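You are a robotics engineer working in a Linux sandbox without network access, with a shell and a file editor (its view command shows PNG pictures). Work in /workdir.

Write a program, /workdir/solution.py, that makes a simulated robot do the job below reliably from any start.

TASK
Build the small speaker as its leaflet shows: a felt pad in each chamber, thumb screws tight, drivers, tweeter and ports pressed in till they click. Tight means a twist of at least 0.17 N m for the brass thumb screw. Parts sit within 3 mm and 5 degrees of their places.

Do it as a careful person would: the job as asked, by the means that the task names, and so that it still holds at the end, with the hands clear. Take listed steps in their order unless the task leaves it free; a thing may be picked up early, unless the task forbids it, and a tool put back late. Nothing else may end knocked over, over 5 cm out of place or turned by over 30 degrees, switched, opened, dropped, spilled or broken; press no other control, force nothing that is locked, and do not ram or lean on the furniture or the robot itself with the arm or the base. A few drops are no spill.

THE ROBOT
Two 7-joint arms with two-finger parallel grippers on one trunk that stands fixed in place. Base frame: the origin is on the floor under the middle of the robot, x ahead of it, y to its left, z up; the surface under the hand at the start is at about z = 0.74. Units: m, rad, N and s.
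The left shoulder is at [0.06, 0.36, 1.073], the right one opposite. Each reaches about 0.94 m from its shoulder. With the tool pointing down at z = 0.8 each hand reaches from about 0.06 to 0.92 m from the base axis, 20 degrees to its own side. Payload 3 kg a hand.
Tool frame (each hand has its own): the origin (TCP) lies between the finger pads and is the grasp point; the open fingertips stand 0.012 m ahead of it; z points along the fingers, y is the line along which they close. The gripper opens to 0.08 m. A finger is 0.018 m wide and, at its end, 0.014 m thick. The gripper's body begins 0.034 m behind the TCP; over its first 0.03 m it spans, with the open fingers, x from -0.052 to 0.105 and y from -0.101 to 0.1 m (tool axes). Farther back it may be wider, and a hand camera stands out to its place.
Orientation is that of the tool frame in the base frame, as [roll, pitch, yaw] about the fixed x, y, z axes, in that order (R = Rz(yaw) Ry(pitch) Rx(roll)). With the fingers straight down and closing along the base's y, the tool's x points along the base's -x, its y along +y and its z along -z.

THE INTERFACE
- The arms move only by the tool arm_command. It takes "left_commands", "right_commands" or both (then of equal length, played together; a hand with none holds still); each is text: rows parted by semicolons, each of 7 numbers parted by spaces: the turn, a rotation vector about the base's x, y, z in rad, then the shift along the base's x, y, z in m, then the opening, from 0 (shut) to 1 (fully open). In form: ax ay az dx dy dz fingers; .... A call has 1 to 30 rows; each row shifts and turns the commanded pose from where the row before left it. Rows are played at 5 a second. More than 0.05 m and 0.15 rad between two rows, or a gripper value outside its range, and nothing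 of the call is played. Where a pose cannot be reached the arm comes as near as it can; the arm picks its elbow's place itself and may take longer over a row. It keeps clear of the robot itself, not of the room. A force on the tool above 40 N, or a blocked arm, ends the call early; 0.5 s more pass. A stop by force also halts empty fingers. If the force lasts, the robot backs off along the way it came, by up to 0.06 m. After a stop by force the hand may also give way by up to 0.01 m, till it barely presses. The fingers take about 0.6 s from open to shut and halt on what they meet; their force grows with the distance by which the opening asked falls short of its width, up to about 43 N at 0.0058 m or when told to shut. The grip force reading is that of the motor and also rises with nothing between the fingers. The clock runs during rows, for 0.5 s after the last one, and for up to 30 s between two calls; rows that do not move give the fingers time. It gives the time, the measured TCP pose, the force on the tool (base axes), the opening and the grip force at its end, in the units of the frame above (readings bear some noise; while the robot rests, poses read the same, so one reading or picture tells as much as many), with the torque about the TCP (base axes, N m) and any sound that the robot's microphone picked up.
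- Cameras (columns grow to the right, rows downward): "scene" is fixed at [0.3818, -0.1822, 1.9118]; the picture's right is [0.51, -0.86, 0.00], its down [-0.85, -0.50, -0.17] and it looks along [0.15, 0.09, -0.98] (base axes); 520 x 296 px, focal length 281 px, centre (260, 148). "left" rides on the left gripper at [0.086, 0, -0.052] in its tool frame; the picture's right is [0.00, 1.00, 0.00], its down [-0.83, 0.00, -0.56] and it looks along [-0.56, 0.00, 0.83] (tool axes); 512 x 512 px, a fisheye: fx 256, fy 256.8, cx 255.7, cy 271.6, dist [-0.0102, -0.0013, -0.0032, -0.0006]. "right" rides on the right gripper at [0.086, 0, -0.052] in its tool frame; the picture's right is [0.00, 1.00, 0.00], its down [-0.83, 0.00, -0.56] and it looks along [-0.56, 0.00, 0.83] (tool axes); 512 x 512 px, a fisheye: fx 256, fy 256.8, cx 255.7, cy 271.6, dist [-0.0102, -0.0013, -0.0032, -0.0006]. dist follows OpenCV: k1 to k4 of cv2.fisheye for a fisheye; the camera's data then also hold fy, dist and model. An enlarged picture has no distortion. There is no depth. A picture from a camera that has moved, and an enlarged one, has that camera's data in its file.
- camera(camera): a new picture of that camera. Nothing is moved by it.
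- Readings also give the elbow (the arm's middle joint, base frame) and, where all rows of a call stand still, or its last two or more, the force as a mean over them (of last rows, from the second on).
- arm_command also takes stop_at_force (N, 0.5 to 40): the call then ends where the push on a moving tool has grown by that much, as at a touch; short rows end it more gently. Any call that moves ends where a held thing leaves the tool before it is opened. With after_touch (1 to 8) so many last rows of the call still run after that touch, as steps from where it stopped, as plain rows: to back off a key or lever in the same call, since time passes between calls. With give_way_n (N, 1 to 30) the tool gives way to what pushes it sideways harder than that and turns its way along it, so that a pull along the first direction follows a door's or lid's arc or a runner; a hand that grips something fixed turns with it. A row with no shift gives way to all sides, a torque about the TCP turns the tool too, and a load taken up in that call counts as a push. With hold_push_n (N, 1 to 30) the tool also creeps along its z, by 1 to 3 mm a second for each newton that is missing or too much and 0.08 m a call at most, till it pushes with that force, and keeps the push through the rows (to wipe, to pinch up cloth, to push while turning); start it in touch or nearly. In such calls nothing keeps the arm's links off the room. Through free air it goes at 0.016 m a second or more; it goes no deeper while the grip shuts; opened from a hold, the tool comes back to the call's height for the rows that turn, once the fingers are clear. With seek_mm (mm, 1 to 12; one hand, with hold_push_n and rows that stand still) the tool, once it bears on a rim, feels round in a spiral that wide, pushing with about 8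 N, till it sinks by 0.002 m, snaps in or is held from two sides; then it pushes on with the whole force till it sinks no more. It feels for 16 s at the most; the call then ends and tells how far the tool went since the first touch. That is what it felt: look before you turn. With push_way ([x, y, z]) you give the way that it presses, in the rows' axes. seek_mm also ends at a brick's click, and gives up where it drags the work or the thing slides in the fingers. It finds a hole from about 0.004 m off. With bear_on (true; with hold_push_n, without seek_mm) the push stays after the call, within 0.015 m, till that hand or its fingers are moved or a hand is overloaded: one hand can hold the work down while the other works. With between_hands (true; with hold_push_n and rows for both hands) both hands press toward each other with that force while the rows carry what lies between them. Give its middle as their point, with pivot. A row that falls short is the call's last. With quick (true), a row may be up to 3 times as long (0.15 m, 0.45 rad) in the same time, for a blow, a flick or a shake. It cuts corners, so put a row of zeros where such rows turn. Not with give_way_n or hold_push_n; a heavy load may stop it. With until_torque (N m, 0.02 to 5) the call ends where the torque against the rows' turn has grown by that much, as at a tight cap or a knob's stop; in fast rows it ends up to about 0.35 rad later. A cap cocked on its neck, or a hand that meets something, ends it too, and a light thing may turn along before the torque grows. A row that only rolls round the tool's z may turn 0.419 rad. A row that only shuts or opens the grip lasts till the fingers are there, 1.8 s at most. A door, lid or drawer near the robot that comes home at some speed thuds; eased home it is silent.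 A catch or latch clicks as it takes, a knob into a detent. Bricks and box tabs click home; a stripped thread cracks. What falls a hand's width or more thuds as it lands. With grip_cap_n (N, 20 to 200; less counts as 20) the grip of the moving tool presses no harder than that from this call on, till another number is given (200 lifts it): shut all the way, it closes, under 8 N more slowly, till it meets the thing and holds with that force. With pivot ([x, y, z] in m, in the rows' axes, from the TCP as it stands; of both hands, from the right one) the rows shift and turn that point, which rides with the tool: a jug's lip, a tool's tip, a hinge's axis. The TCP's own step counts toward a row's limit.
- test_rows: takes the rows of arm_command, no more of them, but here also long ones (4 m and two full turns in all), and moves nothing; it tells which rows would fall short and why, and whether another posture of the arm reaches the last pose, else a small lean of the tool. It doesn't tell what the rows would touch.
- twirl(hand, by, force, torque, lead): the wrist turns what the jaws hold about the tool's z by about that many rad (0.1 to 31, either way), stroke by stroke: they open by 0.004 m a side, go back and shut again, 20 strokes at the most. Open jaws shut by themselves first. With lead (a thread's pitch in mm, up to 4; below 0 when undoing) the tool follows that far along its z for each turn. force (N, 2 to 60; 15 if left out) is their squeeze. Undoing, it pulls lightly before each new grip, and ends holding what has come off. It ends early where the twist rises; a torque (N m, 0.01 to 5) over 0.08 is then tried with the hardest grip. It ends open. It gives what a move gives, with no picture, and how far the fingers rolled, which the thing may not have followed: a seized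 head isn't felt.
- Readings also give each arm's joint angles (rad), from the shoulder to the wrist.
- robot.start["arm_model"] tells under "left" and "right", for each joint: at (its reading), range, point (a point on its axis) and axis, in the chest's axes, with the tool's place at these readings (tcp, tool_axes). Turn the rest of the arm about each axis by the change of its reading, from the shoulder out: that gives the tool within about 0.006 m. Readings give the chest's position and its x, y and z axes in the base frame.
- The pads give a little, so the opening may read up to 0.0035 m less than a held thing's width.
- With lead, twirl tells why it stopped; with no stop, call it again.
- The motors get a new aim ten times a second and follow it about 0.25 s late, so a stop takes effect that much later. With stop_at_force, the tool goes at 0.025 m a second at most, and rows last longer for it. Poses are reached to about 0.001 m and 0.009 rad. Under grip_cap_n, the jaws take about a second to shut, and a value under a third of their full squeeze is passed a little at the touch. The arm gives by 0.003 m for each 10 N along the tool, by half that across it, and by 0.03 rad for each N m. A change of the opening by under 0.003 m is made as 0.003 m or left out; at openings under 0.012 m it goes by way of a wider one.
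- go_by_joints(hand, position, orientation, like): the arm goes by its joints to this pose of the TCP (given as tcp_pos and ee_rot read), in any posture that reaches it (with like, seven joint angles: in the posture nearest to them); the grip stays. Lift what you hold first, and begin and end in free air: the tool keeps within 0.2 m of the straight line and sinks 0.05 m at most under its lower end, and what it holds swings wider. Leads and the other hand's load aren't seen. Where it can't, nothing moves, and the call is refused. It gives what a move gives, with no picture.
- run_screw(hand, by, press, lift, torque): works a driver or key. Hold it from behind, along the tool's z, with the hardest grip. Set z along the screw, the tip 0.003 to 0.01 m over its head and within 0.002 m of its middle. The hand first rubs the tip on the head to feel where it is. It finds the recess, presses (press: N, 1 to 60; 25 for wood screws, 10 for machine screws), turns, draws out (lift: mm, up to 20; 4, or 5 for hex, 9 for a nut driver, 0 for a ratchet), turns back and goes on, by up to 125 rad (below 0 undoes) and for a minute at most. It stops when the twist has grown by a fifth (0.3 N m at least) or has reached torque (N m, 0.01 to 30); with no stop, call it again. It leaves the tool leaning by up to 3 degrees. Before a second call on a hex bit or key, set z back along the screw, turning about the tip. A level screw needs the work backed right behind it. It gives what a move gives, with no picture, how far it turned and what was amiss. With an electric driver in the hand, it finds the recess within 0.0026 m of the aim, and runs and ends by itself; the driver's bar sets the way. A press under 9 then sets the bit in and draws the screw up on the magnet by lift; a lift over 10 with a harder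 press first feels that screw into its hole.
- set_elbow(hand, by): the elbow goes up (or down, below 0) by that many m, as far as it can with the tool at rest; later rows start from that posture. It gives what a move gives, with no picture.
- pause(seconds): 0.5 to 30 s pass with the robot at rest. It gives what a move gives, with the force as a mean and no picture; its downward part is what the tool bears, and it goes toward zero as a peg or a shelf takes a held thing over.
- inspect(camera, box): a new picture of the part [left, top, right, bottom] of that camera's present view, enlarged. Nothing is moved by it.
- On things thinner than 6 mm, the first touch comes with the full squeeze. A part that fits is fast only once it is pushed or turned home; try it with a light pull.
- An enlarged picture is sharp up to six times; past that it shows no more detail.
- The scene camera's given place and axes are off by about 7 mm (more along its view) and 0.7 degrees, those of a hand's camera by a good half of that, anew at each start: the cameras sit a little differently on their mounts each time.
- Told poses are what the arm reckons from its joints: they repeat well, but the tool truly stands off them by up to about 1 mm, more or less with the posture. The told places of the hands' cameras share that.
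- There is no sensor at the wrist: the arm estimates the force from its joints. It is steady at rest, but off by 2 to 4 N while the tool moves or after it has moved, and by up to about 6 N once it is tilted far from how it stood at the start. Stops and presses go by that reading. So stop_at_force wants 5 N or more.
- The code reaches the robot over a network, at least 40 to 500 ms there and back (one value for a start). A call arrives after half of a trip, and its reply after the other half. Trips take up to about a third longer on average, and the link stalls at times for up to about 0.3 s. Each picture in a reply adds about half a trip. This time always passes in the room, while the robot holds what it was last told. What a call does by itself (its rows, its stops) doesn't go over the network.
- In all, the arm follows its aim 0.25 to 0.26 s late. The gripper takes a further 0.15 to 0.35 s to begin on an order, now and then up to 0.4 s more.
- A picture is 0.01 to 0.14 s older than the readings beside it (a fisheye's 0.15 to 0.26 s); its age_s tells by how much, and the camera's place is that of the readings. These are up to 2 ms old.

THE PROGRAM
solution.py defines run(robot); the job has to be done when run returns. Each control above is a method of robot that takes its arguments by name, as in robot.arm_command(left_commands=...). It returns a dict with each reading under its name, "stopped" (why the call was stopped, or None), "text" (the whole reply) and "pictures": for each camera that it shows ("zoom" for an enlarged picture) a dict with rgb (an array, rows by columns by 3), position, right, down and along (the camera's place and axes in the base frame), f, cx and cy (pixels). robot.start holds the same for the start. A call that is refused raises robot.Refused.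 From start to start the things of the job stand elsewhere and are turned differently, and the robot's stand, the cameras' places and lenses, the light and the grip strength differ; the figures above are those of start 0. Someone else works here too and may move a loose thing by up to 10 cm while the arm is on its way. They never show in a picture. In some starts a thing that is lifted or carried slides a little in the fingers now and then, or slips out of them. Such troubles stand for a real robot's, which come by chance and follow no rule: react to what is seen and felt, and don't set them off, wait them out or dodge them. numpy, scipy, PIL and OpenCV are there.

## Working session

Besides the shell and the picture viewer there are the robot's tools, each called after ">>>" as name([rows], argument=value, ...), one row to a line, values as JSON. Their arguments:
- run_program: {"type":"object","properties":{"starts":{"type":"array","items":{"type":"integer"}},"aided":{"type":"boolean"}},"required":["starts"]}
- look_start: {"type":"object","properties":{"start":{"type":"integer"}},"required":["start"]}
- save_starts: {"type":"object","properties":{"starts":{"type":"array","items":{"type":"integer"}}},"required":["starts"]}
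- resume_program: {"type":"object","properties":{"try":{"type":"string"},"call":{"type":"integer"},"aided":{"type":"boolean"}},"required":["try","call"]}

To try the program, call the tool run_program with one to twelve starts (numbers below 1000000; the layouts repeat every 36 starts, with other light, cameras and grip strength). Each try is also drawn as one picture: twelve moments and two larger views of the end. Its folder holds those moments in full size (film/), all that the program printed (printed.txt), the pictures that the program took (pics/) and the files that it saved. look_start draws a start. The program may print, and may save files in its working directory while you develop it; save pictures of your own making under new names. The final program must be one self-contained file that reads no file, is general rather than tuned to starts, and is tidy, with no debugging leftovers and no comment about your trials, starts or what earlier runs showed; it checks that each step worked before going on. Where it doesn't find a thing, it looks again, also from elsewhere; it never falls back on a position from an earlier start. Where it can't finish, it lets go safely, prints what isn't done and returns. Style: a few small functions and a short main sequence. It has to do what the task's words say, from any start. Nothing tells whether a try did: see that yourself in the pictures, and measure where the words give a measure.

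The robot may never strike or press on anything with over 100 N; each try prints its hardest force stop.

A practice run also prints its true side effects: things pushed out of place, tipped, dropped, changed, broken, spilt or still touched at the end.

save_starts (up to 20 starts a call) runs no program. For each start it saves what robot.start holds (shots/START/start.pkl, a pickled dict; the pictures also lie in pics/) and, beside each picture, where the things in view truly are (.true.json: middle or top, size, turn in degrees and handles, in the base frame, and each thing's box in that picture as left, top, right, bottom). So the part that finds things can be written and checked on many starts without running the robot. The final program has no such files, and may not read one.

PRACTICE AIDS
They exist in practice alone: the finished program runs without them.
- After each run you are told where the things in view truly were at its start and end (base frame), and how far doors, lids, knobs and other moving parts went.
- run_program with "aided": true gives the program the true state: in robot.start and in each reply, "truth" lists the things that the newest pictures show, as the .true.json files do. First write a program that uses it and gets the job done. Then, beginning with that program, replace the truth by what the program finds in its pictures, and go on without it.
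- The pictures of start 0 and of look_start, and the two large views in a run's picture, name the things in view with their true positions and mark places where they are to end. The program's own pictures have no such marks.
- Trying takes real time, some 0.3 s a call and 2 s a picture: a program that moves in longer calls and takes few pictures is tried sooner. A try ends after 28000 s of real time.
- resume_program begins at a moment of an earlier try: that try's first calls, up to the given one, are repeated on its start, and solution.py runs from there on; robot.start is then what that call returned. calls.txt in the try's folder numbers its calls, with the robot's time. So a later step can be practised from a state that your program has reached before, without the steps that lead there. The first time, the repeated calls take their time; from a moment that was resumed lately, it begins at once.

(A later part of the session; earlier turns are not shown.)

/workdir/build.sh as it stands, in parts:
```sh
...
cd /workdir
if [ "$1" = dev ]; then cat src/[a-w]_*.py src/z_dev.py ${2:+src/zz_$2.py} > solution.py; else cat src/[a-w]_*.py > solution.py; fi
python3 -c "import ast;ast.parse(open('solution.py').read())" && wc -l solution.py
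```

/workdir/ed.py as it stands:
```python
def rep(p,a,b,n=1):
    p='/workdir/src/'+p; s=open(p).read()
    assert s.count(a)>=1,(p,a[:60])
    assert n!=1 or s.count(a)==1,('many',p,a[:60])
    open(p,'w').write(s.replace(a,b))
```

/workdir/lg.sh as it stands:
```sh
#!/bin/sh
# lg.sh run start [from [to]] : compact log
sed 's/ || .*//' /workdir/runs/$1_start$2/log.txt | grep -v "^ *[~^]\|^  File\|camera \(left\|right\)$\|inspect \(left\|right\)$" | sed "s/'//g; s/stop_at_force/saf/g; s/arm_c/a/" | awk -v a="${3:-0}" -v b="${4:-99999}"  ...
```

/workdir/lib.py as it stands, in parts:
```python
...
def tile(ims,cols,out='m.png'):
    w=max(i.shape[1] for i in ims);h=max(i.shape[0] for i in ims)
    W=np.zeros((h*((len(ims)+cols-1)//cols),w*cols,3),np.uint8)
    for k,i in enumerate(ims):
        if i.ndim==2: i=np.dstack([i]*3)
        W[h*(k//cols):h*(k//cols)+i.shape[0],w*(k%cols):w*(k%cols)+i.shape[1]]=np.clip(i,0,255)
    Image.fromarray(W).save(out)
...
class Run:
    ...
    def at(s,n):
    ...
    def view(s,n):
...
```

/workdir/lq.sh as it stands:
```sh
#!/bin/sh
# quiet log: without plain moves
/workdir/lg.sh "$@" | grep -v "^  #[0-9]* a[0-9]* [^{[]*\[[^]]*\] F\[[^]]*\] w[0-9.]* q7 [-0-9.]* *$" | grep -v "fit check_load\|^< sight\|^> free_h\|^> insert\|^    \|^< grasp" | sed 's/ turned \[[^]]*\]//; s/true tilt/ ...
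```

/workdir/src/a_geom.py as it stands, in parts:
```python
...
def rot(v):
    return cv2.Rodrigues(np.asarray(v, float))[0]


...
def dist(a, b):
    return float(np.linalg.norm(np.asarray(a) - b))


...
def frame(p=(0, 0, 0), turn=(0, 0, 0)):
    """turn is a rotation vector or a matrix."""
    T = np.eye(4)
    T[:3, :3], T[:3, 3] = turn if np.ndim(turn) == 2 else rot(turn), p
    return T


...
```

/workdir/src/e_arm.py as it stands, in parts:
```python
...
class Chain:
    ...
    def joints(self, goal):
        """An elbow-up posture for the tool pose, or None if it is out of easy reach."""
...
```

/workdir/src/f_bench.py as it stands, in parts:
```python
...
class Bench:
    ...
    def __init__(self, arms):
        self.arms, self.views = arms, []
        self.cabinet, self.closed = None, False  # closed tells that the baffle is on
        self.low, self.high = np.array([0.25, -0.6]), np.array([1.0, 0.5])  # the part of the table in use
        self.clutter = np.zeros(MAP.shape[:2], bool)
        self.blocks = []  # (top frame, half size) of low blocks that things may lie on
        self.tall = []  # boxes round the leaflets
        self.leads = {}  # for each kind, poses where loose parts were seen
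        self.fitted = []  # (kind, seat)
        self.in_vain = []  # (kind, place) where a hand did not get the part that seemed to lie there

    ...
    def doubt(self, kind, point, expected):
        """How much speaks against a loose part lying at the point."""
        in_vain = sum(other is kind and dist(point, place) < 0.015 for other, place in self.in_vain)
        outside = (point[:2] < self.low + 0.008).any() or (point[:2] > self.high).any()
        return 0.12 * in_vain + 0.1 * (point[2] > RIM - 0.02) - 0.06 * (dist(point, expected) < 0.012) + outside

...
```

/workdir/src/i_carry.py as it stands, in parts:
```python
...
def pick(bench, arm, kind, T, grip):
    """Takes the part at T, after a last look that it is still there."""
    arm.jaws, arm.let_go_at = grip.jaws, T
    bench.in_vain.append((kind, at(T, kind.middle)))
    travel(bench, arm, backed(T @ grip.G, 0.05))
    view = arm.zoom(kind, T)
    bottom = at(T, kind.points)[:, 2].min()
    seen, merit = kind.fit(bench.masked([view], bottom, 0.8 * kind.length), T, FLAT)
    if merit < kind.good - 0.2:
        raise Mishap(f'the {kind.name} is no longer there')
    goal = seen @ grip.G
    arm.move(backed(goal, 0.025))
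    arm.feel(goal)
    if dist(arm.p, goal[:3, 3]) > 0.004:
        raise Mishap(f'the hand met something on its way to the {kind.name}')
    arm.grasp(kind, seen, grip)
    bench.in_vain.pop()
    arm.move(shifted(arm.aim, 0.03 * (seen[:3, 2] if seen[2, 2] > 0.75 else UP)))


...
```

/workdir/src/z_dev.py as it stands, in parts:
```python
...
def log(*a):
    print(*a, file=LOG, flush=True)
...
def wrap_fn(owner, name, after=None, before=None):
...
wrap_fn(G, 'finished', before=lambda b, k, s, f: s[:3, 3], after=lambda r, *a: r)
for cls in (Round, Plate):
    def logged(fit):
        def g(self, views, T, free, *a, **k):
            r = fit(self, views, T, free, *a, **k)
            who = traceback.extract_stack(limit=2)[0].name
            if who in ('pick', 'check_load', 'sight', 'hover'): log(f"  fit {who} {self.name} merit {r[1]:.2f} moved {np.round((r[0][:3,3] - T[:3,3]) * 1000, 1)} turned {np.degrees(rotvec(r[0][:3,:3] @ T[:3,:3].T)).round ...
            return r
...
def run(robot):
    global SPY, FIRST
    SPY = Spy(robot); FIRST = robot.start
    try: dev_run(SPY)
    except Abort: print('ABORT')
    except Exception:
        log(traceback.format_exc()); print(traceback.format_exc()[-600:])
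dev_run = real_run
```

```bash
cd /workdir; python3 - <<'E'
from ed import rep
rep('f_bench.py','other is kind and dist(point, place) < 0.015 for other, place in','name == kind.name and dist(point, place) < 0.015 for name, place in')
rep('f_bench.py','# (kind, place) where a hand','# (name, place) where a hand')
rep('i_carry.py','bench.in_vain.append((kind, at','bench.in_vain.append((kind.name, at')
rep('z_dev.py','print(traceback.format_exc()[-600:])','print(traceback.format_exc()[-120:])')
E
W=230 ./lg.sh 018 3 43 | grep -v "fit check_load baffle" | head -62
```

```text
  #44 a2 t154.2 L p[0.747,0.0636,0.8021] F[0.1,0.4,0.1] w0.0461 q7 -2.585  
  #45 a6 t156.0 L p[0.7512,0.063,0.7772] F[0.0,1.8,-0.1] w0.0461 q7 -2.581 {saf: 8} 
  #46 a2 t157.4 L p[0.7513,0.0629,0.7774] F[0.7,1.5,0.0] w0.0343 q7 -2.581  
< grasp 0s held [-0.0004  0.0323  0.0032] z [ 0.174  0.002 -0.985]
  #47 a2 t158.4 L p[0.7514,0.0633,0.8065] F[0.1,1.4,-2.0] w0.0343 q7 -2.583  
> insert 
  #48 a22 t163.6 L p[0.477,0.0616,0.9442] F[-1.5,1.8,-4.7] w0.0343 q7 -0.785  
< check_load 0s held [0.0006 0.0317 0.0038] z [ 0.172  0.005 -0.985] [err [-1.3 -0.2  0.6] true tilt 0 yaw 2.0]
  fit sight cabinet merit 0.95 moved [ 0.3 -0.9  0. ] turned [-0. -0.  0.] [err [-1.2 -0.2  0. ] true tilt 0 yaw 2.0]
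< sight 0s True [0.5058 0.1418 0.84  ] yaw 1.8 tilt 0 [err [-1.2 -0.2  0. ] true tilt 0 yaw 2.0]
  #51 a4 t166.4 L p[0.4755,0.1395,0.8739] F[0.8,0.8,-2.5] w0.0343 q7 -0.838  
< check_load 0s held [0.0012 0.0314 0.0033] z [ 0.171  0.006 -0.985] [err [-1.1 -0.4  0.2] true tilt 0 yaw 3.0]
  #53 a2 t168.2 L p[0.4758,0.1393,0.8584] F[0.1,0.8,-3.6] w0.0343 q7 -0.852  
  #54 a5 t169.8 L p[0.476,0.1389,0.8484] F[0.2,0.4,-1.4] w0.0343 q7 -0.836 {saf: 8} [stopped in row 4 (left hand): TOUCH]
  #55 a2 t183.3 L p[0.4756,0.1418,0.8419] F[1.2,1.1,-3.9] w0.0343 q7 -0.913 {hold_push_n: 8,seek_mm: 4,push_way: [0,0,-1]} [the left tool went since the first touch: [-0.0007,0.0034,-0.0063],stopped in row 2 (left hand): the force
  #56 a2 t184.7 L p[0.4755,0.1419,0.842] F[1.0,1.6,-1.1] w0.0444 q7 -0.913  
> finished [0. 0. 0.]
  #57 a9 t187.3 L p[0.5388,0.1423,0.9013] F[1.1,0.8,-0.6] w0.0703 q7 -1.187  
  fit hover baffle merit 0.88 moved [0.7 1.9 0.4] turned [ 0.1 -0.  -1.5] [err [-1.5  0.7  0.4] true tilt 0 yaw 1.0]
  #59 a3 t189.6 L p[0.5397,0.144,0.8721] F[1.0,0.4,0.3] w0.0 q7 -1.208  
  #60 a7 t191.5 L p[0.5398,0.1438,0.8525] F[-0.1,0.8,-0.3] w0.0 q7 -1.216 {saf: 6} [stopped in row 6 (left hand): TOUCH]
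  #61 a10 t194.1 L p[0.5398,0.1438,0.8524] F[-4.1,2.9,11.5] w0.0 q7 -1.216 {hold_push_n: 10} 
< finished 0s True
> fetch ===== thumb screw (4 to go) after call 61
< search 5s thumb screw 0.66 [ 0.81  -0.156  0.751] t90 | 0.59 [ 0.402 -0.003  0.751] t90 | 0.46 [ 0.622 -0.109  0.751] t90 | 0.44 [ 0.574 -0.057  0.751] t90 | 0.29 [ 0.467 -0.411  0.77 ] t125 | 0.28 [ 0.417 -0.154  0.78 ] t100
  #62 a30 t205.6 L p[0.3782,0.3708,1.2308] F[1.3,2.2,-1.4] w0.0 q7 -0.112  
  #63 a8 t207.8 L p[0.3196,0.3997,1.2966] F[-0.2,1.0,-0.6] w0.0 q7 0.03  
  #64 a2 t208.8 L p[0.3195,0.3998,1.2995] F[0.0,0.0,-0.5] w0.0 q7 0.03  
  #65 a24 t214.3 R p[0.7783,-0.1593,0.9354] F[2.5,-0.8,2.0] w0.0799 q7 0.45  
  #66 a2 t215.4 R p[0.781,-0.1604,0.9388] F[2.6,-1.3,0.8] w0.0799 q7 0.445  
  #68 a8 t218.3 R p[0.811,-0.0904,0.9383] F[1.4,-2.2,0.7] w0.0799 q7 0.452  
  #70 a30 t225.6 R p[0.6891,-0.1642,0.9384] F[1.5,-1.5,0.7] w0.0799 q7 0.487  
  #71 a10 t228.3 R p[0.8524,-0.2706,0.9381] F[1.2,-1.0,1.6] w0.0799 q7 0.213  
< search 0s thumb screw 0.93 [ 0.811 -0.156  0.751] t90 | 0.59 [ 0.8   -0.157  0.751] t90
< locate 6s [ 0.8111 -0.1562  0.751 ] yaw 42.8 tilt 90 [err [0.5 0.2 0. ] true tilt 90 yaw -167.0]
< plan 0s right final False w 0.005 lean 15 cam -167 meet [ 0.54  -0.2    0.881] giver lean 52 cam -90 taker lean 52 cam 90
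  #73 a14 t234.1 R p[0.7748,-0.1657,0.8048] F[1.9,-1.9,1.5] w0.0252 q7 0.387  
  fit pick thumb screw merit 0.96 moved [1.1 1.1 0. ] turned [0. 0. 0.] [err [1.6 1.3 0. ] true tilt 90 yaw -167.0]
  #75 a2 t235.7 R p[0.7822,-0.1623,0.7808] F[-0.2,-1.7,1.3] w0.0252 q7 0.386  
  #76 a6 t237.5 R p[0.7889,-0.1613,0.7558] F[1.3,-2.6,1.4] w0.0252 q7 0.379 {saf: 8} 
  #77 a2 t239.0 R p[0.7889,-0.1614,0.7558] F[1.0,-2.0,0.9] w0.0108 q7 0.368  
!! grasp: the grip on the thumb screw failed
> free_hands 
  #78 a2 t240.4 L p[0.3199,0.3997,1.2993] F[0.7,0.6,-0.9] w0.0149 q7 0.028  
  #79 a3 t241.6 R p[0.7761,-0.1641,0.8044] F[2.4,-2.2,-0.4] w0.0108 q7 0.387  
Traceback (most recent call last):
_pickle.PicklingError: Cant pickle <class <run_path>.Round>: import of module <run_path> failed
```

```bash
cd /workdir && grep "#55 " runs/018_start3/log.txt | sed 's/ || .*//' | cut -c150-700; grep "seek" runs/018_start*/log.txt | sed 's/ || .*//' | cut -c1-60,170-520; python3 - <<'E'
from ed import rep
rep('z_dev.py','''            if who in ('pick', 'check_load', 'sight', 'hover'): log(''','''            if who in ('pick', 'sight', 'hover') or who == 'check_load' and (r[1] > BEST[0] or BEST[0] < 0): BEST[0] = r[1]; log(''')
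rep('z_dev.py','''for cls in (Round, Plate):''','''BEST = [0]
wrap_fn(Arm, 'check_load', before=lambda a: BEST.__setitem__(0, -1) or '')
for cls in (Round, Plate):''')
E
W=200 ./lg.sh 018 10 61 | grep -v "^  #[0-9]* a[0-9]* [^{[]*\[[^]]*\] F\[[^]]*\] w[0-9.]* q7 [-0-9.]* *$" | sed 's/ turned \[[^]]*\]//' | head -64
```

```text
went since the first touch: [-0.0007,0.0034,-0.0063]','stopped in row 2 (left hand): the force on the tool passed its limit at 40 N (the readings are from after the stop)']
runs/018_start10/log.txt:  #58 arm_c2 t192.7 R p[0.4744,0.01 tool went since the first touch: [-0.0014,-0.0042,-0.0124]','stopped in row 2 (right hand): it sank and bears again,or is held from two sides']
runs/018_start3/log.txt:  #55 arm_c2 t183.3 L p[0.4756,0.141ool went since the first touch: [-0.0007,0.0034,-0.0063]','stopped in row 2 (left hand): the force on the tool passed its limit at 40 N (the readings are from after the stop)']
  #63 a7 t201.1 R p[0.4758,0.0139,0.8526] F[0.9,-0.9,0.9] w0.0 q7 -0.742 {saf: 6} [stopped in row 6 (right hand): TOUCH]
  #64 a10 t203.9 R p[0.4758,0.0139,0.8526] F[-1.7,-4.0,10.5] w0.0 q7 -0.74 {hold_push_n: 10} 
< finished 0s True
> fetch ===== thumb screw (4 to go) after call 64
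< search 4s thumb screw 0.69 [ 0.529 -0.464  0.751] t90 | 0.65 [ 0.563 -0.462  0.751] t90 | 0.60 [ 0.867 -0.401  0.751] t90 | 0.40 [ 0.42  -0.359  0.784] t56 | 0.28 [ 0.577 -0.155  0.751] t90 | -0.89 
< search 2s thumb screw 0.84 [ 0.53  -0.463  0.751] t90 | 0.82 [ 0.564 -0.462  0.751] t90 | 0.46 [ 0.609 -0.361  0.786] t67 | 0.45 [ 0.432 -0.344  0.74 ] t180
< locate 7s [ 0.5301 -0.463   0.751 ] yaw -132.8 tilt 90 [err [1.6 0.6 0. ] true tilt 90 yaw 77.0]
< plan 0s right final False w 0 lean 0 cam 180
  fit pick thumb screw merit 0.88 moved [0.8 0.  0. ] [err [2.4 0.6 0. ] true tilt 90 yaw 77.0]
  #75 a7 t233.2 R p[0.5345,-0.4476,0.7536] F[0.6,0.0,0.4] w0.0454 q7 0.101 {saf: 8} 
< grasp 0s held [ 0.0037 -0.0155  0.0026] z [ 0.222 -0.975  0.001]
!! fetch: the thumb screw has to be laid down elsewhere first
> free_hands 
> lay_down 
  #79 a7 t242.4 R p[0.4401,-0.2002,0.7552] F[0.5,-0.8,-0.9] w0.0318 q7 0.808 {saf: 6} 
> fetch ===== thumb screw (4 to go) after call 81
< search 0s thumb screw 0.83 [ 0.441 -0.216  0.751] t90
< locate 1s [ 0.4405 -0.216   0.751 ] yaw -131.6 tilt 90 [err [0.6 0.9 0. ] true tilt 90 yaw -8.0]
< plan 1s left final False w 0.005 lean 0 cam 83 meet [ 0.66  -0.2    0.871] giver lean 45 cam 90 taker lean 45 cam -90
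  fit pick thumb screw merit 0.93 moved [0.1 0.  0. ] [err [1.  0.9 0. ] true tilt 90 yaw -8.0]
  #93 a7 t276.9 L p[0.4439,-0.1918,0.7547] F[0.4,1.4,0.0] w0.025 q7 -0.485 {saf: 8} 
< grasp 0s held [-0.0244  0.0003  0.0037] z [-1.     0.001  0.002]
> hand_over 
  fit check_load thumb screw merit 0.04 moved [ 9.5 -6.3 10.6] [err [ 9.1 -5.3 10.4] true tilt 45 yaw 50.0]
  fit check_load thumb screw merit 0.06 moved [  9.4 -12.5  15. ] [err [ 9.  -5.6 12.4] true tilt 45 yaw 50.0]
  fit check_load thumb screw merit -0.00 moved [ 2.8  1.9 -1.9] [err [ 2.5 -1.4  2.1] true tilt 45 yaw 50.0]
  fit check_load thumb screw merit 0.06 moved [  9.3 -16.9  19.1] [err [  8.9 -20.2  14.6] true tilt 45 yaw 50.0]
  fit check_load thumb screw merit 0.06 moved [  9.3 -17.8   8.3] [err [  8.9 -10.9  14.1] true tilt 45 yaw 50.0]
  fit check_load thumb screw merit 0.05 moved [ 8.4 -9.  14.3] [err [ 8.  -8.5 12.3] true tilt 45 yaw 50.0]
  fit check_load thumb screw merit 0.07 moved [  9.1 -27.   13.2] [err [  8.7 -23.2  16.1] true tilt 45 yaw 50.0]
!! check_load: the thumb screw has shifted in the fingers
> free_hands 
> lay_down 
  #99 a7 t291.9 L p[0.441,-0.2005,0.7561] F[-0.7,1.4,-0.7] w0.0029 q7 -1.051 {saf: 6} 
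> fetch ===== thumb screw (4 to go) after call 101
< search 1s thumb screw 0.81 [ 0.425 -0.218  0.751] t90 | 0.28 [ 0.434 -0.21   0.751] t90
< locate 2s [ 0.4254 -0.218   0.751 ] yaw -135.0 tilt 90 [err [1.7 1.3 0. ] true tilt 90 yaw -45.0]
< plan 1s right final False w 0.005 lean 0 cam 45 meet [ 0.42  -0.24   0.871] giver lean 45 cam -90 taker lean 45 cam 90
  fit pick thumb screw merit 0.91 moved [-0.7 -1.5  0. ] [err [ 1.  -0.2  0. ] true tilt 90 yaw -45.0]
  #115 a7 t335.7 R p[0.4437,-0.2013,0.7549] F[0.4,-0.5,-0.1] w0.025 q7 -2.953 {saf: 8} 
< grasp 0s held [-0.0263 -0.0005  0.0038] z [-1.     0.005 -0.005]
> hand_over 
  fit check_load thumb screw merit 0.09 moved [ 0.9  2.1 -4.2] [err [ 2.  -0.2 -1.2] true tilt 43 yaw -133.0]
  fit check_load thumb screw merit 0.09 moved [ 1.8  3.7 -0.7] [err [ 2.8 -2.8 -2.1] true tilt 43 yaw -133.0]
  fit check_load thumb screw merit 0.09 moved [-0.6  5.4 -5. ] [err [0.6 7.6 1.8] true tilt 43 yaw -133.0]
  fit check_load thumb screw merit 0.10 moved [0.  3.5 2.8] [err [1.1 5.7 1.1] true tilt 43 yaw -133.0]
  fit check_load thumb screw merit 0.08 moved [  2.2  -0.3 -10.3] [err [ 3.3 -6.8 -3.3] true tilt 43 yaw -133.0]
  fit check_load thumb screw merit 0.09 moved [ 0.9 -0.  -0. ] [err [ 2.   0.1 -1.2] true tilt 43 yaw -133.0]
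  fit check_load thumb screw merit 0.09 moved [ 0.9  6.1 -8.2] [err [ 2.   0.1 -1. ] true tilt 43 yaw -133.0]
!! check_load: the thumb screw has shifted in the fingers
> free_hands 
> lay_down 
  #121 a7 t355.1 R p[0.441,-0.1993,0.7569] F[-0.2,-0.9,0.4] w0.0029 q7 -2.882 {saf: 6} 
> fetch ===== thumb screw (4 to go) after call 123
< search 1s thumb screw 0.88 [ 0.423 -0.217  0.751] t90
< locate 2s [ 0.4226 -0.2173  0.751 ] yaw -174.9 tilt 90 [err [1.1 0.9 0. ] true tilt 90 yaw -45.0]
< plan 1s right final False w 0.005 lean 0 cam 44 meet [0.64  0.28  0.871] giver lean 45 cam -90 taker lean 45 cam 90
  #133 a2 t387.8 R p[0.4387,-0.1966,0.8058] F[-0.4,0.3,0.1] w0.025 q7 -3.636  [right hand out of reach,approached as far as the arm can: row 1 (row 1: joint 3,7 at its end (1 is at the shoulder); shor
  fit pick thumb screw merit 0.90 moved [ 0.4 -1.1  0. ] [err [ 1.4 -0.2  0. ] true tilt 90 yaw -45.0]
  #135 a2 t389.5 R p[0.4393,-0.1977,0.7986] F[1.3,0.5,0.3] w0.025 q7 -3.634  [right hand out of reach,approached as far as the arm can: row 1 (row 1: joint 3,7 at its end (1 is at the shoulder); short
  #136 a2 t390.4 R p[0.4393,-0.1979,0.7956] F[0.5,0.0,0.0] w0.025 q7 -3.641  [right hand out of reach,approached as far as the arm can: row 1 (row 1: joint 3,7 at its end (1 is at the shoulder); short
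!! fetch: the right arm fell short
> free_hands 
Traceback (most recent call last):
```

```bash
cd /workdir && cat > t31.py <<'E'
from lib import *
r=Run(18,10); r.at(100); ims=[]
for n in (96,118):
    k=[k for k in r.files if k>=n-1 and r.files[k][1]=='inspect'][0]; print(k,r.files[k]); v=r.view(k)
    ims+=[cv2.resize((v.rgb*(0.6+0.4*v.clear[...,None])).astype(np.uint8),(400,400))]
    t=v.tint-v.camera.wood; ims+=[cv2.resize(128+t[...,1]*800,(400,400))]
tile(ims,4)
E
python3 t31.py; W=330 ./lg.sh 018 10 124 134 | grep "#"; grep "#13[0-3] " runs/018_start10/log.txt | sed 's/.*\] || \[/[/' | cut -c1-100
```

```text
97 ('/workdir/runs/018_start10/pics/122_zoom.png', 'inspect', 'left', 0.0029)
119 ('/workdir/runs/018_start10/pics/147_zoom.png', 'inspect', 'right', 0.0029)
  #124 a30 t364.9 R p[0.4236,-0.2041,0.912] F[0.7,0.4,-0.3] w0.025 q7 -0.771  
  #125 a9 t367.5 R p[0.4196,-0.2048,0.9382] F[0.9,0.0,-0.5] w0.025 q7 -0.131  
  #127 a10 t371.0 R p[0.5296,-0.1352,0.9375] F[-0.3,-0.7,0.0] w0.025 q7 0.0  
  #129 a11 t374.9 R p[0.5296,-0.2747,0.9376] F[0.5,-0.1,0.0] w0.025 q7 -0.215  
  #131 a30 t384.1 R p[0.4514,-0.207,0.8765] F[0.8,-0.7,0.3] w0.025 q7 -3.046  
  #132 a9 t386.9 R p[0.4387,-0.1966,0.8057] F[-0.5,0.2,0.1] w0.025 q7 -3.636  
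  #133 a2 t387.8 R p[0.4387,-0.1966,0.8058] F[-0.4,0.3,0.1] w0.025 q7 -3.636  [right hand out of reach,approached as far as the arm can: row 1 (row 1: joint 3,7 at its end (1 is at the shoulder); short by 0.005 m and 0.035 rad)]
  #130 camera right
  #131 arm_c30 t384.1 R p[0.4514,-0.207,0.8765] F[0.8,-0.7,0.3] w0.025 q7 -3.046   || [-1.674, -0.01
  #132 arm_c9 t386.9 R p[0.4387,-0.1966,0.8057] F[-0.5,0.2,0.1] w0.025 q7 -3.636   || [-2.393, -0.22
[-2.391, -0.229, 2.85, 2.669, 0.204, 0.257, -3.636] || rot[3.128, 0.004, 0.761] g0.1 M[-0.05, -0.14,
```

View /workdir/m.png

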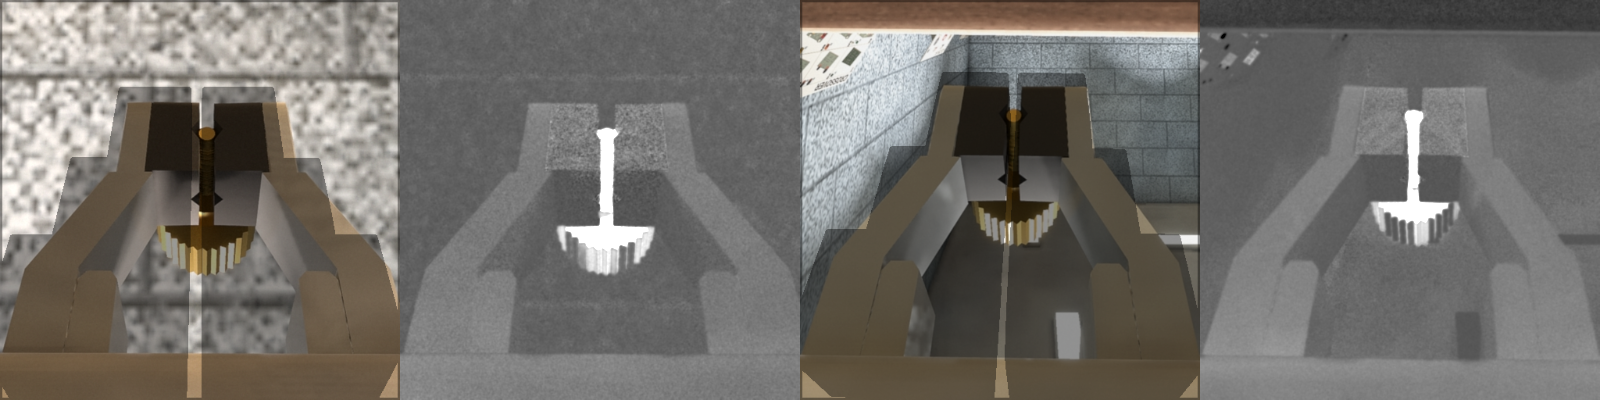

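```bash
cd /workdir && cat > t32.py <<'E'
from lib import *
run,s,a,z=map(int,sys.argv[1:5]); r=Run(run,s); b=r.at(a)
for l in r.log:
    m=re.match(r'  #(\d+) .* ([LR]) p(\[[^]]*\]).* \|\| (\[[^]]*\]) \|\| rot(\[[^]]*\])',l)
    if m and a<=int(m[1])<=z:
        arm=b.arms[m[2]=='R']; T=frame(eval(m[3]),Rotation.from_euler('xyz',eval(m[5])).as_matrix()); q=np.array(eval(m[4])); mq=arm.chain.joints(T)
        if mq is None or np.abs(mq-q).max()>float(sys.argv[5]): print(m[1],m[2],T[:3,3].round(2),q.round(1),None if mq is None else mq.round(1))
E
python3 t32.py 18 10 0 140 0.5; python3 t32.py 18 12 0 140 0.5;  W=250 ./lq.sh 018 12 36 | grep -v "fit check" | grep -B6 "!!" | cut -c1-250
```

```text
10 L [0.32 0.4  1.3 ] [ 0.5 -0.9 -0.3  2.2 -0.3  1.9  0.3] [-0.1 -0.8 -0.   2.2 -0.   1.8 -0.1]
31 L [ 0.43 -0.    0.97] [ 0.2  0.1  0.6  2.3 -0.1  0.8 -1.3] [ 0.7  0.1  0.1  2.3 -0.   0.8 -1.3]
33 L [0.43 0.02 0.97] [ 0.1 -0.   0.6  2.4  0.   0.8 -3. ] [ 0.7 -0.   0.1  2.4  0.   0.8 -3. ]
51 R [0.46 0.1  0.94] [ 0.1  0.5  0.8  2.  -0.4  0.9 -0.6] [ 0.8  0.3  0.1  2.  -0.   0.8 -0.9]
54 R [0.48 0.02 0.87] [ 0.   0.5  0.7  2.2 -0.5  0.7 -0.7] [ 0.7  0.3  0.1  2.2 -0.   0.6 -1. ]
56 R [0.48 0.02 0.86] [ 0.   0.5  0.7  2.2 -0.5  0.7 -0.7] [ 0.7  0.4  0.1  2.2 -0.   0.6 -1. ]
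57 R [0.48 0.02 0.85] [ 0.   0.5  0.7  2.2 -0.5  0.7 -0.7] [ 0.7  0.4  0.1  2.2 -0.   0.6 -1. ]
58 R [0.47 0.01 0.84] [ 0.1  0.5  0.7  2.2 -0.5  0.6 -0.7] [ 0.7  0.4  0.1  2.2 -0.   0.5 -1. ]
59 R [0.47 0.01 0.84] [ 0.1  0.5  0.7  2.2 -0.5  0.6 -0.7] [ 0.7  0.4  0.1  2.2 -0.   0.5 -1. ]
60 R [0.48 0.02 0.9 ] [-0.   0.4  0.8  2.2 -0.4  0.7 -0.8] [ 0.7  0.3  0.1  2.2 -0.   0.7 -1.1]
62 R [0.48 0.01 0.87] [-0.   0.5  0.7  2.2 -0.5  0.7 -0.8] [ 0.7  0.3  0.1  2.2 -0.   0.6 -1.1]
63 R [0.48 0.01 0.85] [ 0.   0.5  0.7  2.2 -0.5  0.7 -0.7] [ 0.7  0.4  0.1  2.2 -0.   0.6 -1.1]
64 R [0.48 0.01 0.85] [ 0.   0.5  0.7  2.2 -0.5  0.7 -0.7] [ 0.7  0.4  0.1  2.2 -0.   0.6 -1.1]
79 R [ 0.44 -0.2   0.76] [ 0.1  0.4  0.2  2.6 -0.6  0.2  0.8] [ 0.4  0.4  0.   2.6 -0.   0.1  0.4]
80 R [ 0.44 -0.2   0.76] [ 0.1  0.4  0.2  2.6 -0.5  0.2  0.8] [ 0.4  0.4  0.   2.6 -0.   0.1  0.4]
82 R [ 0.43 -0.2   0.94] [-0.1 -0.3  0.6  2.7  0.2  0.7  0.3] [ 0.4 -0.2  0.   2.7  0.   0.7  0.4]
84 R [ 0.54 -0.13  0.94] [-0.2  0.2  0.6  2.3 -0.1  0.7  0.5] [ 0.4  0.1  0.   2.3 -0.   0.7  0.5]
96 L [ 0.66 -0.18  0.86] [ 0.1  1.2  0.8  1.4 -0.1  0.4 -1.2] [ 0.4  1.   0.4  1.4  0.7  0.5 -1.6]
98 L [ 0.44 -0.2   0.78] [ 0.5  0.9  0.5  1.6 -0.6  0.8 -1.1] [ 0.9  0.8  0.1  1.7 -0.1  0.7 -1.3]
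99 L [ 0.44 -0.2   0.76] [ 0.6  0.9  0.5  1.6 -0.6  0.7 -1.1] [ 0.9  0.9  0.1  1.6 -0.1  0.7 -1.3]
100 L [ 0.44 -0.2   0.76] [ 0.6  0.9  0.5  1.6 -0.6  0.7 -1.1] [ 0.9  0.9  0.1  1.6 -0.1  0.7 -1.3]
104 R [ 0.45 -0.19  0.95] [-0.3 -0.2  0.7  2.6  0.2  0.7  0.2] [ 0.4 -0.2  0.   2.6  0.   0.7  0.4]
105 R [ 0.42 -0.21  0.94] [-0.3 -0.3  0.7  2.7  0.3  0.7  0.2] [ 0.4 -0.2  0.   2.7  0.   0.7  0.4]
107 R [ 0.53 -0.14  0.94] [-0.3  0.2  0.8  2.3 -0.2  0.7  0.6] [ 0.4  0.1  0.   2.3 -0.   0.7  0.4]
109 R [ 0.53 -0.28  0.94] [-0.5  0.   0.6  2.4  0.   0.7  0.2] [0.2 0.  0.  2.4 0.  0.7 0.2]
111 R [ 0.46 -0.21  0.88] [-0.4  0.   0.8  2.7 -0.   0.5 -3. ] [ 0.3  0.   0.   2.7 -0.   0.5 -3.1]
112 R [ 0.44 -0.2   0.81] [-0.3  0.3  0.6  2.6 -0.5  0.3 -3.1] [ 0.3  0.2  0.1  2.7 -0.   0.3 -3.5]
114 R [ 0.44 -0.2   0.78] [-0.2  0.4  0.4  2.6 -0.7  0.2 -3. ] [ 0.3  0.3  0.   2.6 -0.1  0.2 -3.5]
115 R [ 0.44 -0.2   0.75] [-0.1  0.4  0.3  2.6 -0.8  0.2 -3. ] [ 0.3  0.4  0.   2.6 -0.1  0.1 -3.5]
116 R [ 0.44 -0.2   0.75] [-0.1  0.4  0.3  2.6 -0.8  0.2 -3. ] [ 0.3  0.4  0.   2.6 -0.1  0.1 -3.5]
117 R [ 0.44 -0.2   0.79] [-0.2  0.3  0.5  2.6 -0.6  0.3 -3.1] [ 0.3  0.3  0.1  2.7 -0.1  0.2 -3.5]
118 R [ 0.42 -0.26  0.86] [-1.5  0.5  1.4  2.8  0.8  0.5 -2.3] [-0.   0.1  0.   2.7  1.2  0.8 -2.6]
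120 R [ 0.44 -0.2   0.78] [-0.3  0.4  0.5  2.6 -0.7  0.3 -3. ] [ 0.3  0.3  0.   2.7 -0.1  0.2 -3.5]
121 R [ 0.44 -0.2   0.76] [-0.2  0.5  0.4  2.6 -0.9  0.2 -2.9] [ 0.3  0.4  0.   2.6 -0.1  0.1 -3.4]
122 R [ 0.44 -0.2   0.76] [-0.2  0.5  0.4  2.6 -0.9  0.2 -2.9] [ 0.3  0.4  0.   2.6 -0.1  0.1 -3.4]
123 R [ 0.44 -0.2   0.81] [-0.4  0.3  0.7  2.6 -0.6  0.3 -3.1] [ 0.3  0.2  0.1  2.7 -0.1  0.2 -3.5]
124 R [ 0.42 -0.2   0.91] [-0.7 -0.4  1.2  2.7  0.6  0.7 -0.8] [ 0.4 -0.2  0.   2.7  0.   0.6 -0.4]
125 R [ 0.42 -0.2   0.94] [-0.7 -0.6  1.2  2.7  0.7  0.8 -0.1] [ 0.4 -0.2  0.   2.7  0.   0.7  0.4]
127 R [ 0.53 -0.14  0.94] [-1.4 -0.5  1.8  2.3  0.6  0.9  0. ] [ 0.4  0.1  0.   2.3 -0.   0.7  0.5]
129 R [ 0.53 -0.27  0.94] [-1.4 -0.4  1.6  2.4  0.6  0.8 -0.2] [ 0.2 -0.   0.   2.5  0.   0.7  0.2]
131 R [ 0.45 -0.21  0.88] [-1.7 -0.   2.1  2.7  0.   0.5 -3. ] [ 0.3  0.   0.   2.7 -0.   0.5 -3. ]
132 R [ 0.44 -0.2   0.81] [-2.4 -0.2  2.8  2.7  0.2  0.3 -3.6] [ 0.4  0.2  0.   2.7 -0.1  0.3 -3.4]
133 R [ 0.44 -0.2   0.81] [-2.4 -0.2  2.8  2.7  0.2  0.3 -3.6] [ 0.4  0.2  0.   2.7 -0.1  0.3 -3.4]
135 R [ 0.44 -0.2   0.8 ] [-2.4 -0.3  2.8  2.7  0.2  0.2 -3.6] [ 0.4  0.2  0.   2.7 -0.1  0.2 -3.4]
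136 R [ 0.44 -0.2   0.8 ] [-2.4 -0.3  2.9  2.7  0.2  0.2 -3.6] [ 0.4  0.3  0.   2.7 -0.1  0.2 -3.4]
137 R [ 0.44 -0.2   0.85] [-2.1 -0.1  2.6  2.7  0.1  0.4 -3.5] [ 0.4  0.1  0.   2.7 -0.1  0.4 -3.4]
25 R [0.58 0.03 0.97] [ 0.   0.5  0.7  1.8 -0.4  1.  -3. ] [ 0.6  0.4  0.1  1.8 -0.   1.  -3.2]
32 L [0.59 0.02 0.97] [-0.   0.4  0.7  1.9 -0.3  0.9 -1.1] [ 0.5  0.3  0.   1.9 -0.   0.9 -1.3]
34 L [0.58 0.04 0.97] [-0.3  0.5  1.   2.  -0.5  1.  -2.7] [ 0.5  0.3  0.1  2.  -0.   0.9 -3. ]
36 L [0.34 0.39 1.29] [-1.  -1.   0.4  2.2  0.4  1.9 -0.8] [-0.1 -0.8 -0.   2.2 -0.   1.7 -0.2]
37 L [0.32 0.4  1.3 ] [-1.  -1.   0.4  2.2  0.4  1.9 -0.7] [-0.1 -0.8 -0.   2.2 -0.   1.8 -0.1]
67 L [0.4  0.35 1.21] [ 0.5 -0.7 -0.3  2.3 -0.2  1.5  0.3] [ 0.  -0.7  0.   2.4  0.   1.5  0. ]
68 L [0.32 0.4  1.29] [ 0.5 -0.9 -0.3  2.2 -0.2  1.8  0.2] [-0.1 -0.9 -0.   2.2 -0.   1.8 -0.1]
69 L [0.32 0.4  1.3 ] [ 0.5 -0.9 -0.3  2.2 -0.2  1.8  0.2] [-0.1 -0.8 -0.   2.2 -0.   1.8 -0.1]
77 R [ 0.4  -0.12  0.81] [-2.1 -0.3  2.8  2.8  0.1 -0.1  1.9] [ 1.   0.3 -0.3  2.8  0.3 -0.1  1.7]
79 R [ 0.41 -0.12  0.78] [-2.2 -0.4  2.9  2.7  0.1 -0.2  1.9] [ 0.9  0.4 -0.2  2.7  0.3 -0.2  1.7]
80 R [ 0.41 -0.12  0.76] [-2.2 -0.5  2.9  2.7 -0.1 -0.2  2. ] [ 0.8  0.5 -0.1  2.7  0.2 -0.2  1.8]
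81 R [ 0.41 -0.12  0.76] [-2.2 -0.5  2.9  2.7 -0.1 -0.2  2. ] [ 0.8  0.5 -0.1  2.7  0.2 -0.2  1.8]
82 R [ 0.41 -0.12  0.79] [-2.2 -0.4  2.8  2.7 -0.  -0.2  2. ] [ 0.9  0.3 -0.2  2.7  0.3 -0.2  1.7]
83 R [ 0.42 -0.12  0.79] [-2.2 -0.4  2.9  2.7 -0.1 -0.2  2. ] [ 0.9  0.4 -0.2  2.7  0.2 -0.2  1.7]
84 R [ 0.42 -0.13  0.82] [-2.4 -0.2  2.9  2.8 -0.4 -0.1  2.1] [ 0.7  0.2 -0.1  2.8  0.2 -0.1  1.6]
86 R [ 0.42 -0.14  0.82] [-2.4 -0.2  2.8  2.8 -0.5 -0.1  2. ] [ 0.8  0.2 -0.2  2.8  0.2 -0.1  1.4]
87 R [ 0.42 -0.14  0.77] [-2.3 -0.4  2.8  2.7 -0.5 -0.2  2. ] [ 0.7  0.4 -0.   2.7  0.2 -0.2  1.4]
88 R [ 0.42 -0.14  0.77] [-2.3 -0.4  2.8  2.7 -0.5 -0.2  2. ] [ 0.7  0.4 -0.   2.7  0.2 -0.2  1.4]
89 R [ 0.41 -0.14  0.82] [-2.3 -0.2  2.8  2.8 -0.5 -0.1  2. ] [ 0.8  0.2 -0.2  2.8  0.2 -0.1  1.4]
90 R [ 0.41 -0.14  0.94] [-1.8  0.3  2.3  2.7 -0.3  0.7  0.8] [ 0.5 -0.2  0.1  2.7  0.   0.7  0.5]
92 R [ 0.52 -0.07  0.94] [-1.8 -0.2  2.4  2.2  0.3  0.8  0.4] [ 0.5  0.2  0.   2.2 -0.   0.7  0.5]
94 R [ 0.52 -0.21  0.94] [-1.8 -0.   2.1  2.4  0.1  0.7  0.3] [0.3 0.  0.  2.4 0.  0.7 0.3]
96 R [ 0.43 -0.15  0.8 ] [-1.9 -0.3  2.5  2.6  0.6  0.3  0.1] [ 0.5  0.2  0.   2.6 -0.   0.3  0.5]
98 R [ 0.43 -0.16  0.78] [-1.9 -0.4  2.6  2.6  0.8  0.3 -0.1] [ 0.5  0.3  0.   2.6 -0.   0.2  0.5]
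99 R [ 0.43 -0.15  0.75] [-1.9 -0.5  2.5  2.5  1.   0.3 -0.3] [ 0.5  0.4  0.   2.6 -0.   0.1  0.5]
100 R [ 0.43 -0.15  0.75] [-1.9 -0.5  2.5  2.5  1.   0.3 -0.3] [ 0.5  0.4  0.   2.6 -0.   0.1  0.5]
101 R [ 0.43 -0.15  0.78] [-1.8 -0.5  2.4  2.5  0.9  0.4 -0.2] [ 0.5  0.3  0.   2.6 -0.   0.2  0.5]
102 R [ 0.46 -0.26  0.78] [-2.1 -0.4  2.5  2.6  0.8  0.3 -1.1] [ 0.2  0.3  0.   2.7 -0.   0.2 -0.5]
103 R [ 0.46 -0.26  0.75] [-2.1 -0.5  2.5  2.5  1.1  0.3 -1.3] [ 0.2  0.4  0.   2.6 -0.   0.1 -0.5]
104 R [ 0.46 -0.26  0.75] [-2.1 -0.5  2.5  2.5  1.1  0.3 -1.3] [ 0.2  0.4  0.   2.6 -0.   0.1 -0.5]
105 R [ 0.46 -0.26  0.8 ] [-1.9 -0.4  2.3  2.6  0.8  0.4 -1.1] [ 0.2  0.2  0.   2.7 -0.   0.3 -0.5]
106 R [ 0.44 -0.26  0.94] [-0.8 -0.5  1.2  2.7  0.7  0.8 -0.3] [ 0.2 -0.2  0.   2.7  0.   0.7  0.2]
108 R [ 0.54 -0.19  0.94] [-1.5 -0.4  1.8  2.3  0.6  0.8 -0.1] [0.3 0.1 0.  2.3 0.  0.7 0.3]
110 R [ 0.54 -0.33  0.94] [-1.6 -0.3  1.7  2.4  0.5  0.8 -0.3] [0.1 0.  0.  2.4 0.  0.7 0.1]
112 R [ 0.44 -0.26  0.8 ] [-1.8 -0.4  2.2  2.7  0.9  0.4 -0.4] [ 0.2  0.2  0.   2.7 -0.   0.2  0.3]
114 R [ 0.44 -0.26  0.78] [-1.9 -0.5  2.4  2.6  1.1  0.4 -0.5] [ 0.3  0.3  0.   2.7 -0.   0.2  0.3]
115 R [ 0.44 -0.26  0.75] [-2.  -0.5  2.5  2.6  1.2  0.3 -0.6] [ 0.3  0.4 -0.   2.7  0.   0.1  0.3]
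116 R [ 0.44 -0.26  0.75] [-2.  -0.5  2.5  2.6  1.2  0.3 -0.6] [ 0.3  0.4 -0.   2.7  0.   0.1  0.3]
117 R [ 0.44 -0.26  0.78] [-1.9 -0.4  2.3  2.6  1.   0.4 -0.5] [ 0.2  0.3  0.   2.7 -0.   0.2  0.3]
118 R [ 0.44 -0.26  0.85] [-2.3 -0.2  2.3  2.6  1.3  0.9 -2.6] [-0.   0.1  0.   2.7  1.2  0.8 -2.6]
120 R [ 0.42 -0.24  0.82] [-2.  -0.2  2.4  2.7  0.8  0.3 -0.7] [ 0.2  0.1  0.1  2.8  0.5  0.3 -0.5]
121 R [ 0.42 -0.25  0.87] [-2.   0.1  2.2  2.8  0.1  0.4 -0.2] [ 0.3 -0.1 -0.   2.8  0.4  0.4 -0.4]
122 R [ 0.42 -0.24  0.97] [-2.2  0.4  2.5  2.7 -0.4  0.8  0.6] [ 0.3 -0.4  0.   2.7  0.   0.8  0.3]
124 R [ 0.53 -0.17  0.97] [-1.9 -0.   2.3  2.3  0.   0.8  0.4] [ 0.4  0.   0.   2.3 -0.   0.8  0.4]
126 R [ 0.53 -0.31  0.97] [-2.1  0.1  2.2  2.4 -0.2  0.8  0.2] [ 0.1 -0.1  0.   2.5 -0.   0.8  0.1]
128 R [ 0.44 -0.2   0.82] [-2.1 -0.2  2.5  2.7  0.4  0.3  0.1] [ 0.4  0.2  0.   2.7 -0.   0.3  0.4]
130 R [ 0.45 -0.2   0.79] [-2.1 -0.3  2.6  2.6  0.6  0.3 -0.1] [ 0.4  0.3  0.   2.6 -0.   0.2  0.4]
131 R [ 0.45 -0.2   0.77] [-2.  -0.5  2.6  2.6  0.9  0.3 -0.3] [ 0.4  0.4 -0.   2.6 -0.   0.2  0.4]
132 R [ 0.45 -0.2   0.77] [-2.  -0.5  2.6  2.5  0.9  0.3 -0.3] [ 0.4  0.4  0.   2.6 -0.   0.2  0.4]
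133 R [ 0.45 -0.2   0.82] [-1.8 -0.3  2.3  2.6  0.7  0.4 -0.1] [ 0.4  0.2  0.   2.7 -0.   0.3  0.4]
< locate 9s [ 0.4246 -0.1419  0.751 ] yaw -89.7 tilt 90 [err [ 0.  -0.5  0. ] tt 90 yaw 107.0]
< plan 0s right final False w 0.005 lean 15 cam 107 meet [ 0.46  -0.28   0.868] giver lean 45 cam -90 taker lean 45 cam 69
  fit pick thumb screw merit 0.93 moved [-0.4 -1.1  0. ] [err [-0.4 -1.7  0. ] tt 90 yaw 107.0]
  #80 a6 t279.9 R p[0.4142,-0.1181,0.7585] F[0.6,-1.8,-0.3] w0.0141 q7 2.019 {saf: 8} 
> hand_over 
  #84 a30 t286.6 R p[0.4181,-0.1309,0.8177] F[1.3,-2.9,-0.5] w0.0032 q7 2.075  [right hand out of reach,approached as far as the arm can: row 4 (row 4: joint 3,7 at its end (1 is at the shoulder); short by 0.003 m and 0.052 rad)]
!! hand_over: the right arm fell short
> lay_down 
  #86 a30 t290.4 R p[0.4191,-0.1359,0.8184] F[0.6,-1.1,0.4] w0.0032 q7 1.965  [right hand out of reach,approached as far as the arm can: row 4 (row 4: joint 3 at its end (1 is at the shoulder); short by 0.002 m and 0.087 rad)]
!! lay_down: the right arm fell short
--
> fetch ===== thumb screw (4 to go) after call 89
< search 1s thumb screw 0.80 [ 0.552 -0.236  0.751] t90 | 0.74 [ 0.435 -0.158  0.751] t90 | 0.54 [ 0.318 -0.233  0.74 ] t180 | 0.41 [ 0.44  -0.034  0.79 ] t62
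< locate 2s [ 0.4348 -0.1583  0.751 ] yaw -87.6 tilt 90 [err [ 0.  -1.9  0. ] tt 90 yaw -146.0]
< plan 1s right final False w 0 lean 0 cam 180
  fit pick thumb screw merit 0.92 moved [ 0.4 -0.4  0. ] [err [ 0.4 -2.2  0. ] tt 90 yaw -146.0]
  #99 a7 t323.4 R p[0.4318,-0.1548,0.7528] F[-1.1,0.1,1.8] w0.0582 q7 -0.264 {saf: 8} 
!! fetch: the thumb screw has to be laid down elsewhere first
--
< search 2s thumb screw 0.85 [ 0.465 -0.261  0.751] t90 | 0.79 [ 0.422 -0.339  0.751] t90 | 0.71 [ 0.554 -0.236  0.751] t90 | 0.55 [ 0.333 -0.241  0.829] t49
< locate 3s [ 0.4646 -0.2613  0.751 ] yaw -0.0 tilt 90 [err [ 0.6 -1.7  0. ] tt 90 yaw -91.0]
< plan 0s right final False w 0.005 lean 0 cam 178 meet [ 0.44  -0.24   0.871] giver lean 45 cam -90 taker lean 45 cam 90
  fit pick thumb screw merit 0.92 moved [0.  0.3 0. ] [err [ 0.6 -1.7  0. ] tt 90 yaw -91.0]
  #115 a7 t362.9 R p[0.4388,-0.2605,0.7538] F[0.7,-1.6,1.1] w0.0253 q7 -0.585 {saf: 8} 
> hand_over 
!! check_load: the thumb screw has shifted in the fingers
> lay_down 
  #120 a24 t377.9 R p[0.4242,-0.244,0.8224] F[0.8,-0.9,-0.1] w0.0 q7 -0.698  [stopped in row 18 (right hand): the held thing left the tool]
!! lay_down: the thumb screw slipped out
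> fetch ===== thumb screw (4 to go) after call 121
< search 2s thumb screw 0.80 [ 0.421 -0.338  0.751] t90 | 0.73 [ 0.553 -0.236  0.751] t90 | 0.58 [ 0.445 -0.202  0.74 ] t180 | 0.48 [ 0.315 -0.223  0.74 ] t180 | -0.94 [0.594 0.1   0.839] t0
< locate 3s [ 0.4448 -0.2018  0.74  ] yaw 180.0 tilt 180 [err [-4.2  5.2  8. ] tt 68 yaw 37.0]
< plan 1s right final False w 0.005 lean 0 cam -180 meet [ 0.42 -0.18  0.89] giver lean 90 cam 180 taker lean 90 cam -180
  fit pick thumb screw merit 0.71 moved [3.7 0.8 0. ] [err [-0.5  6.   8. ] tt 68 yaw 37.0]
  #131 a7 t404.8 R p[0.4488,-0.2007,0.7687] F[2.3,-0.5,0.3] w0.025 q7 -0.264 {saf: 8} 
!! grasp: the grip on the thumb screw failed
```

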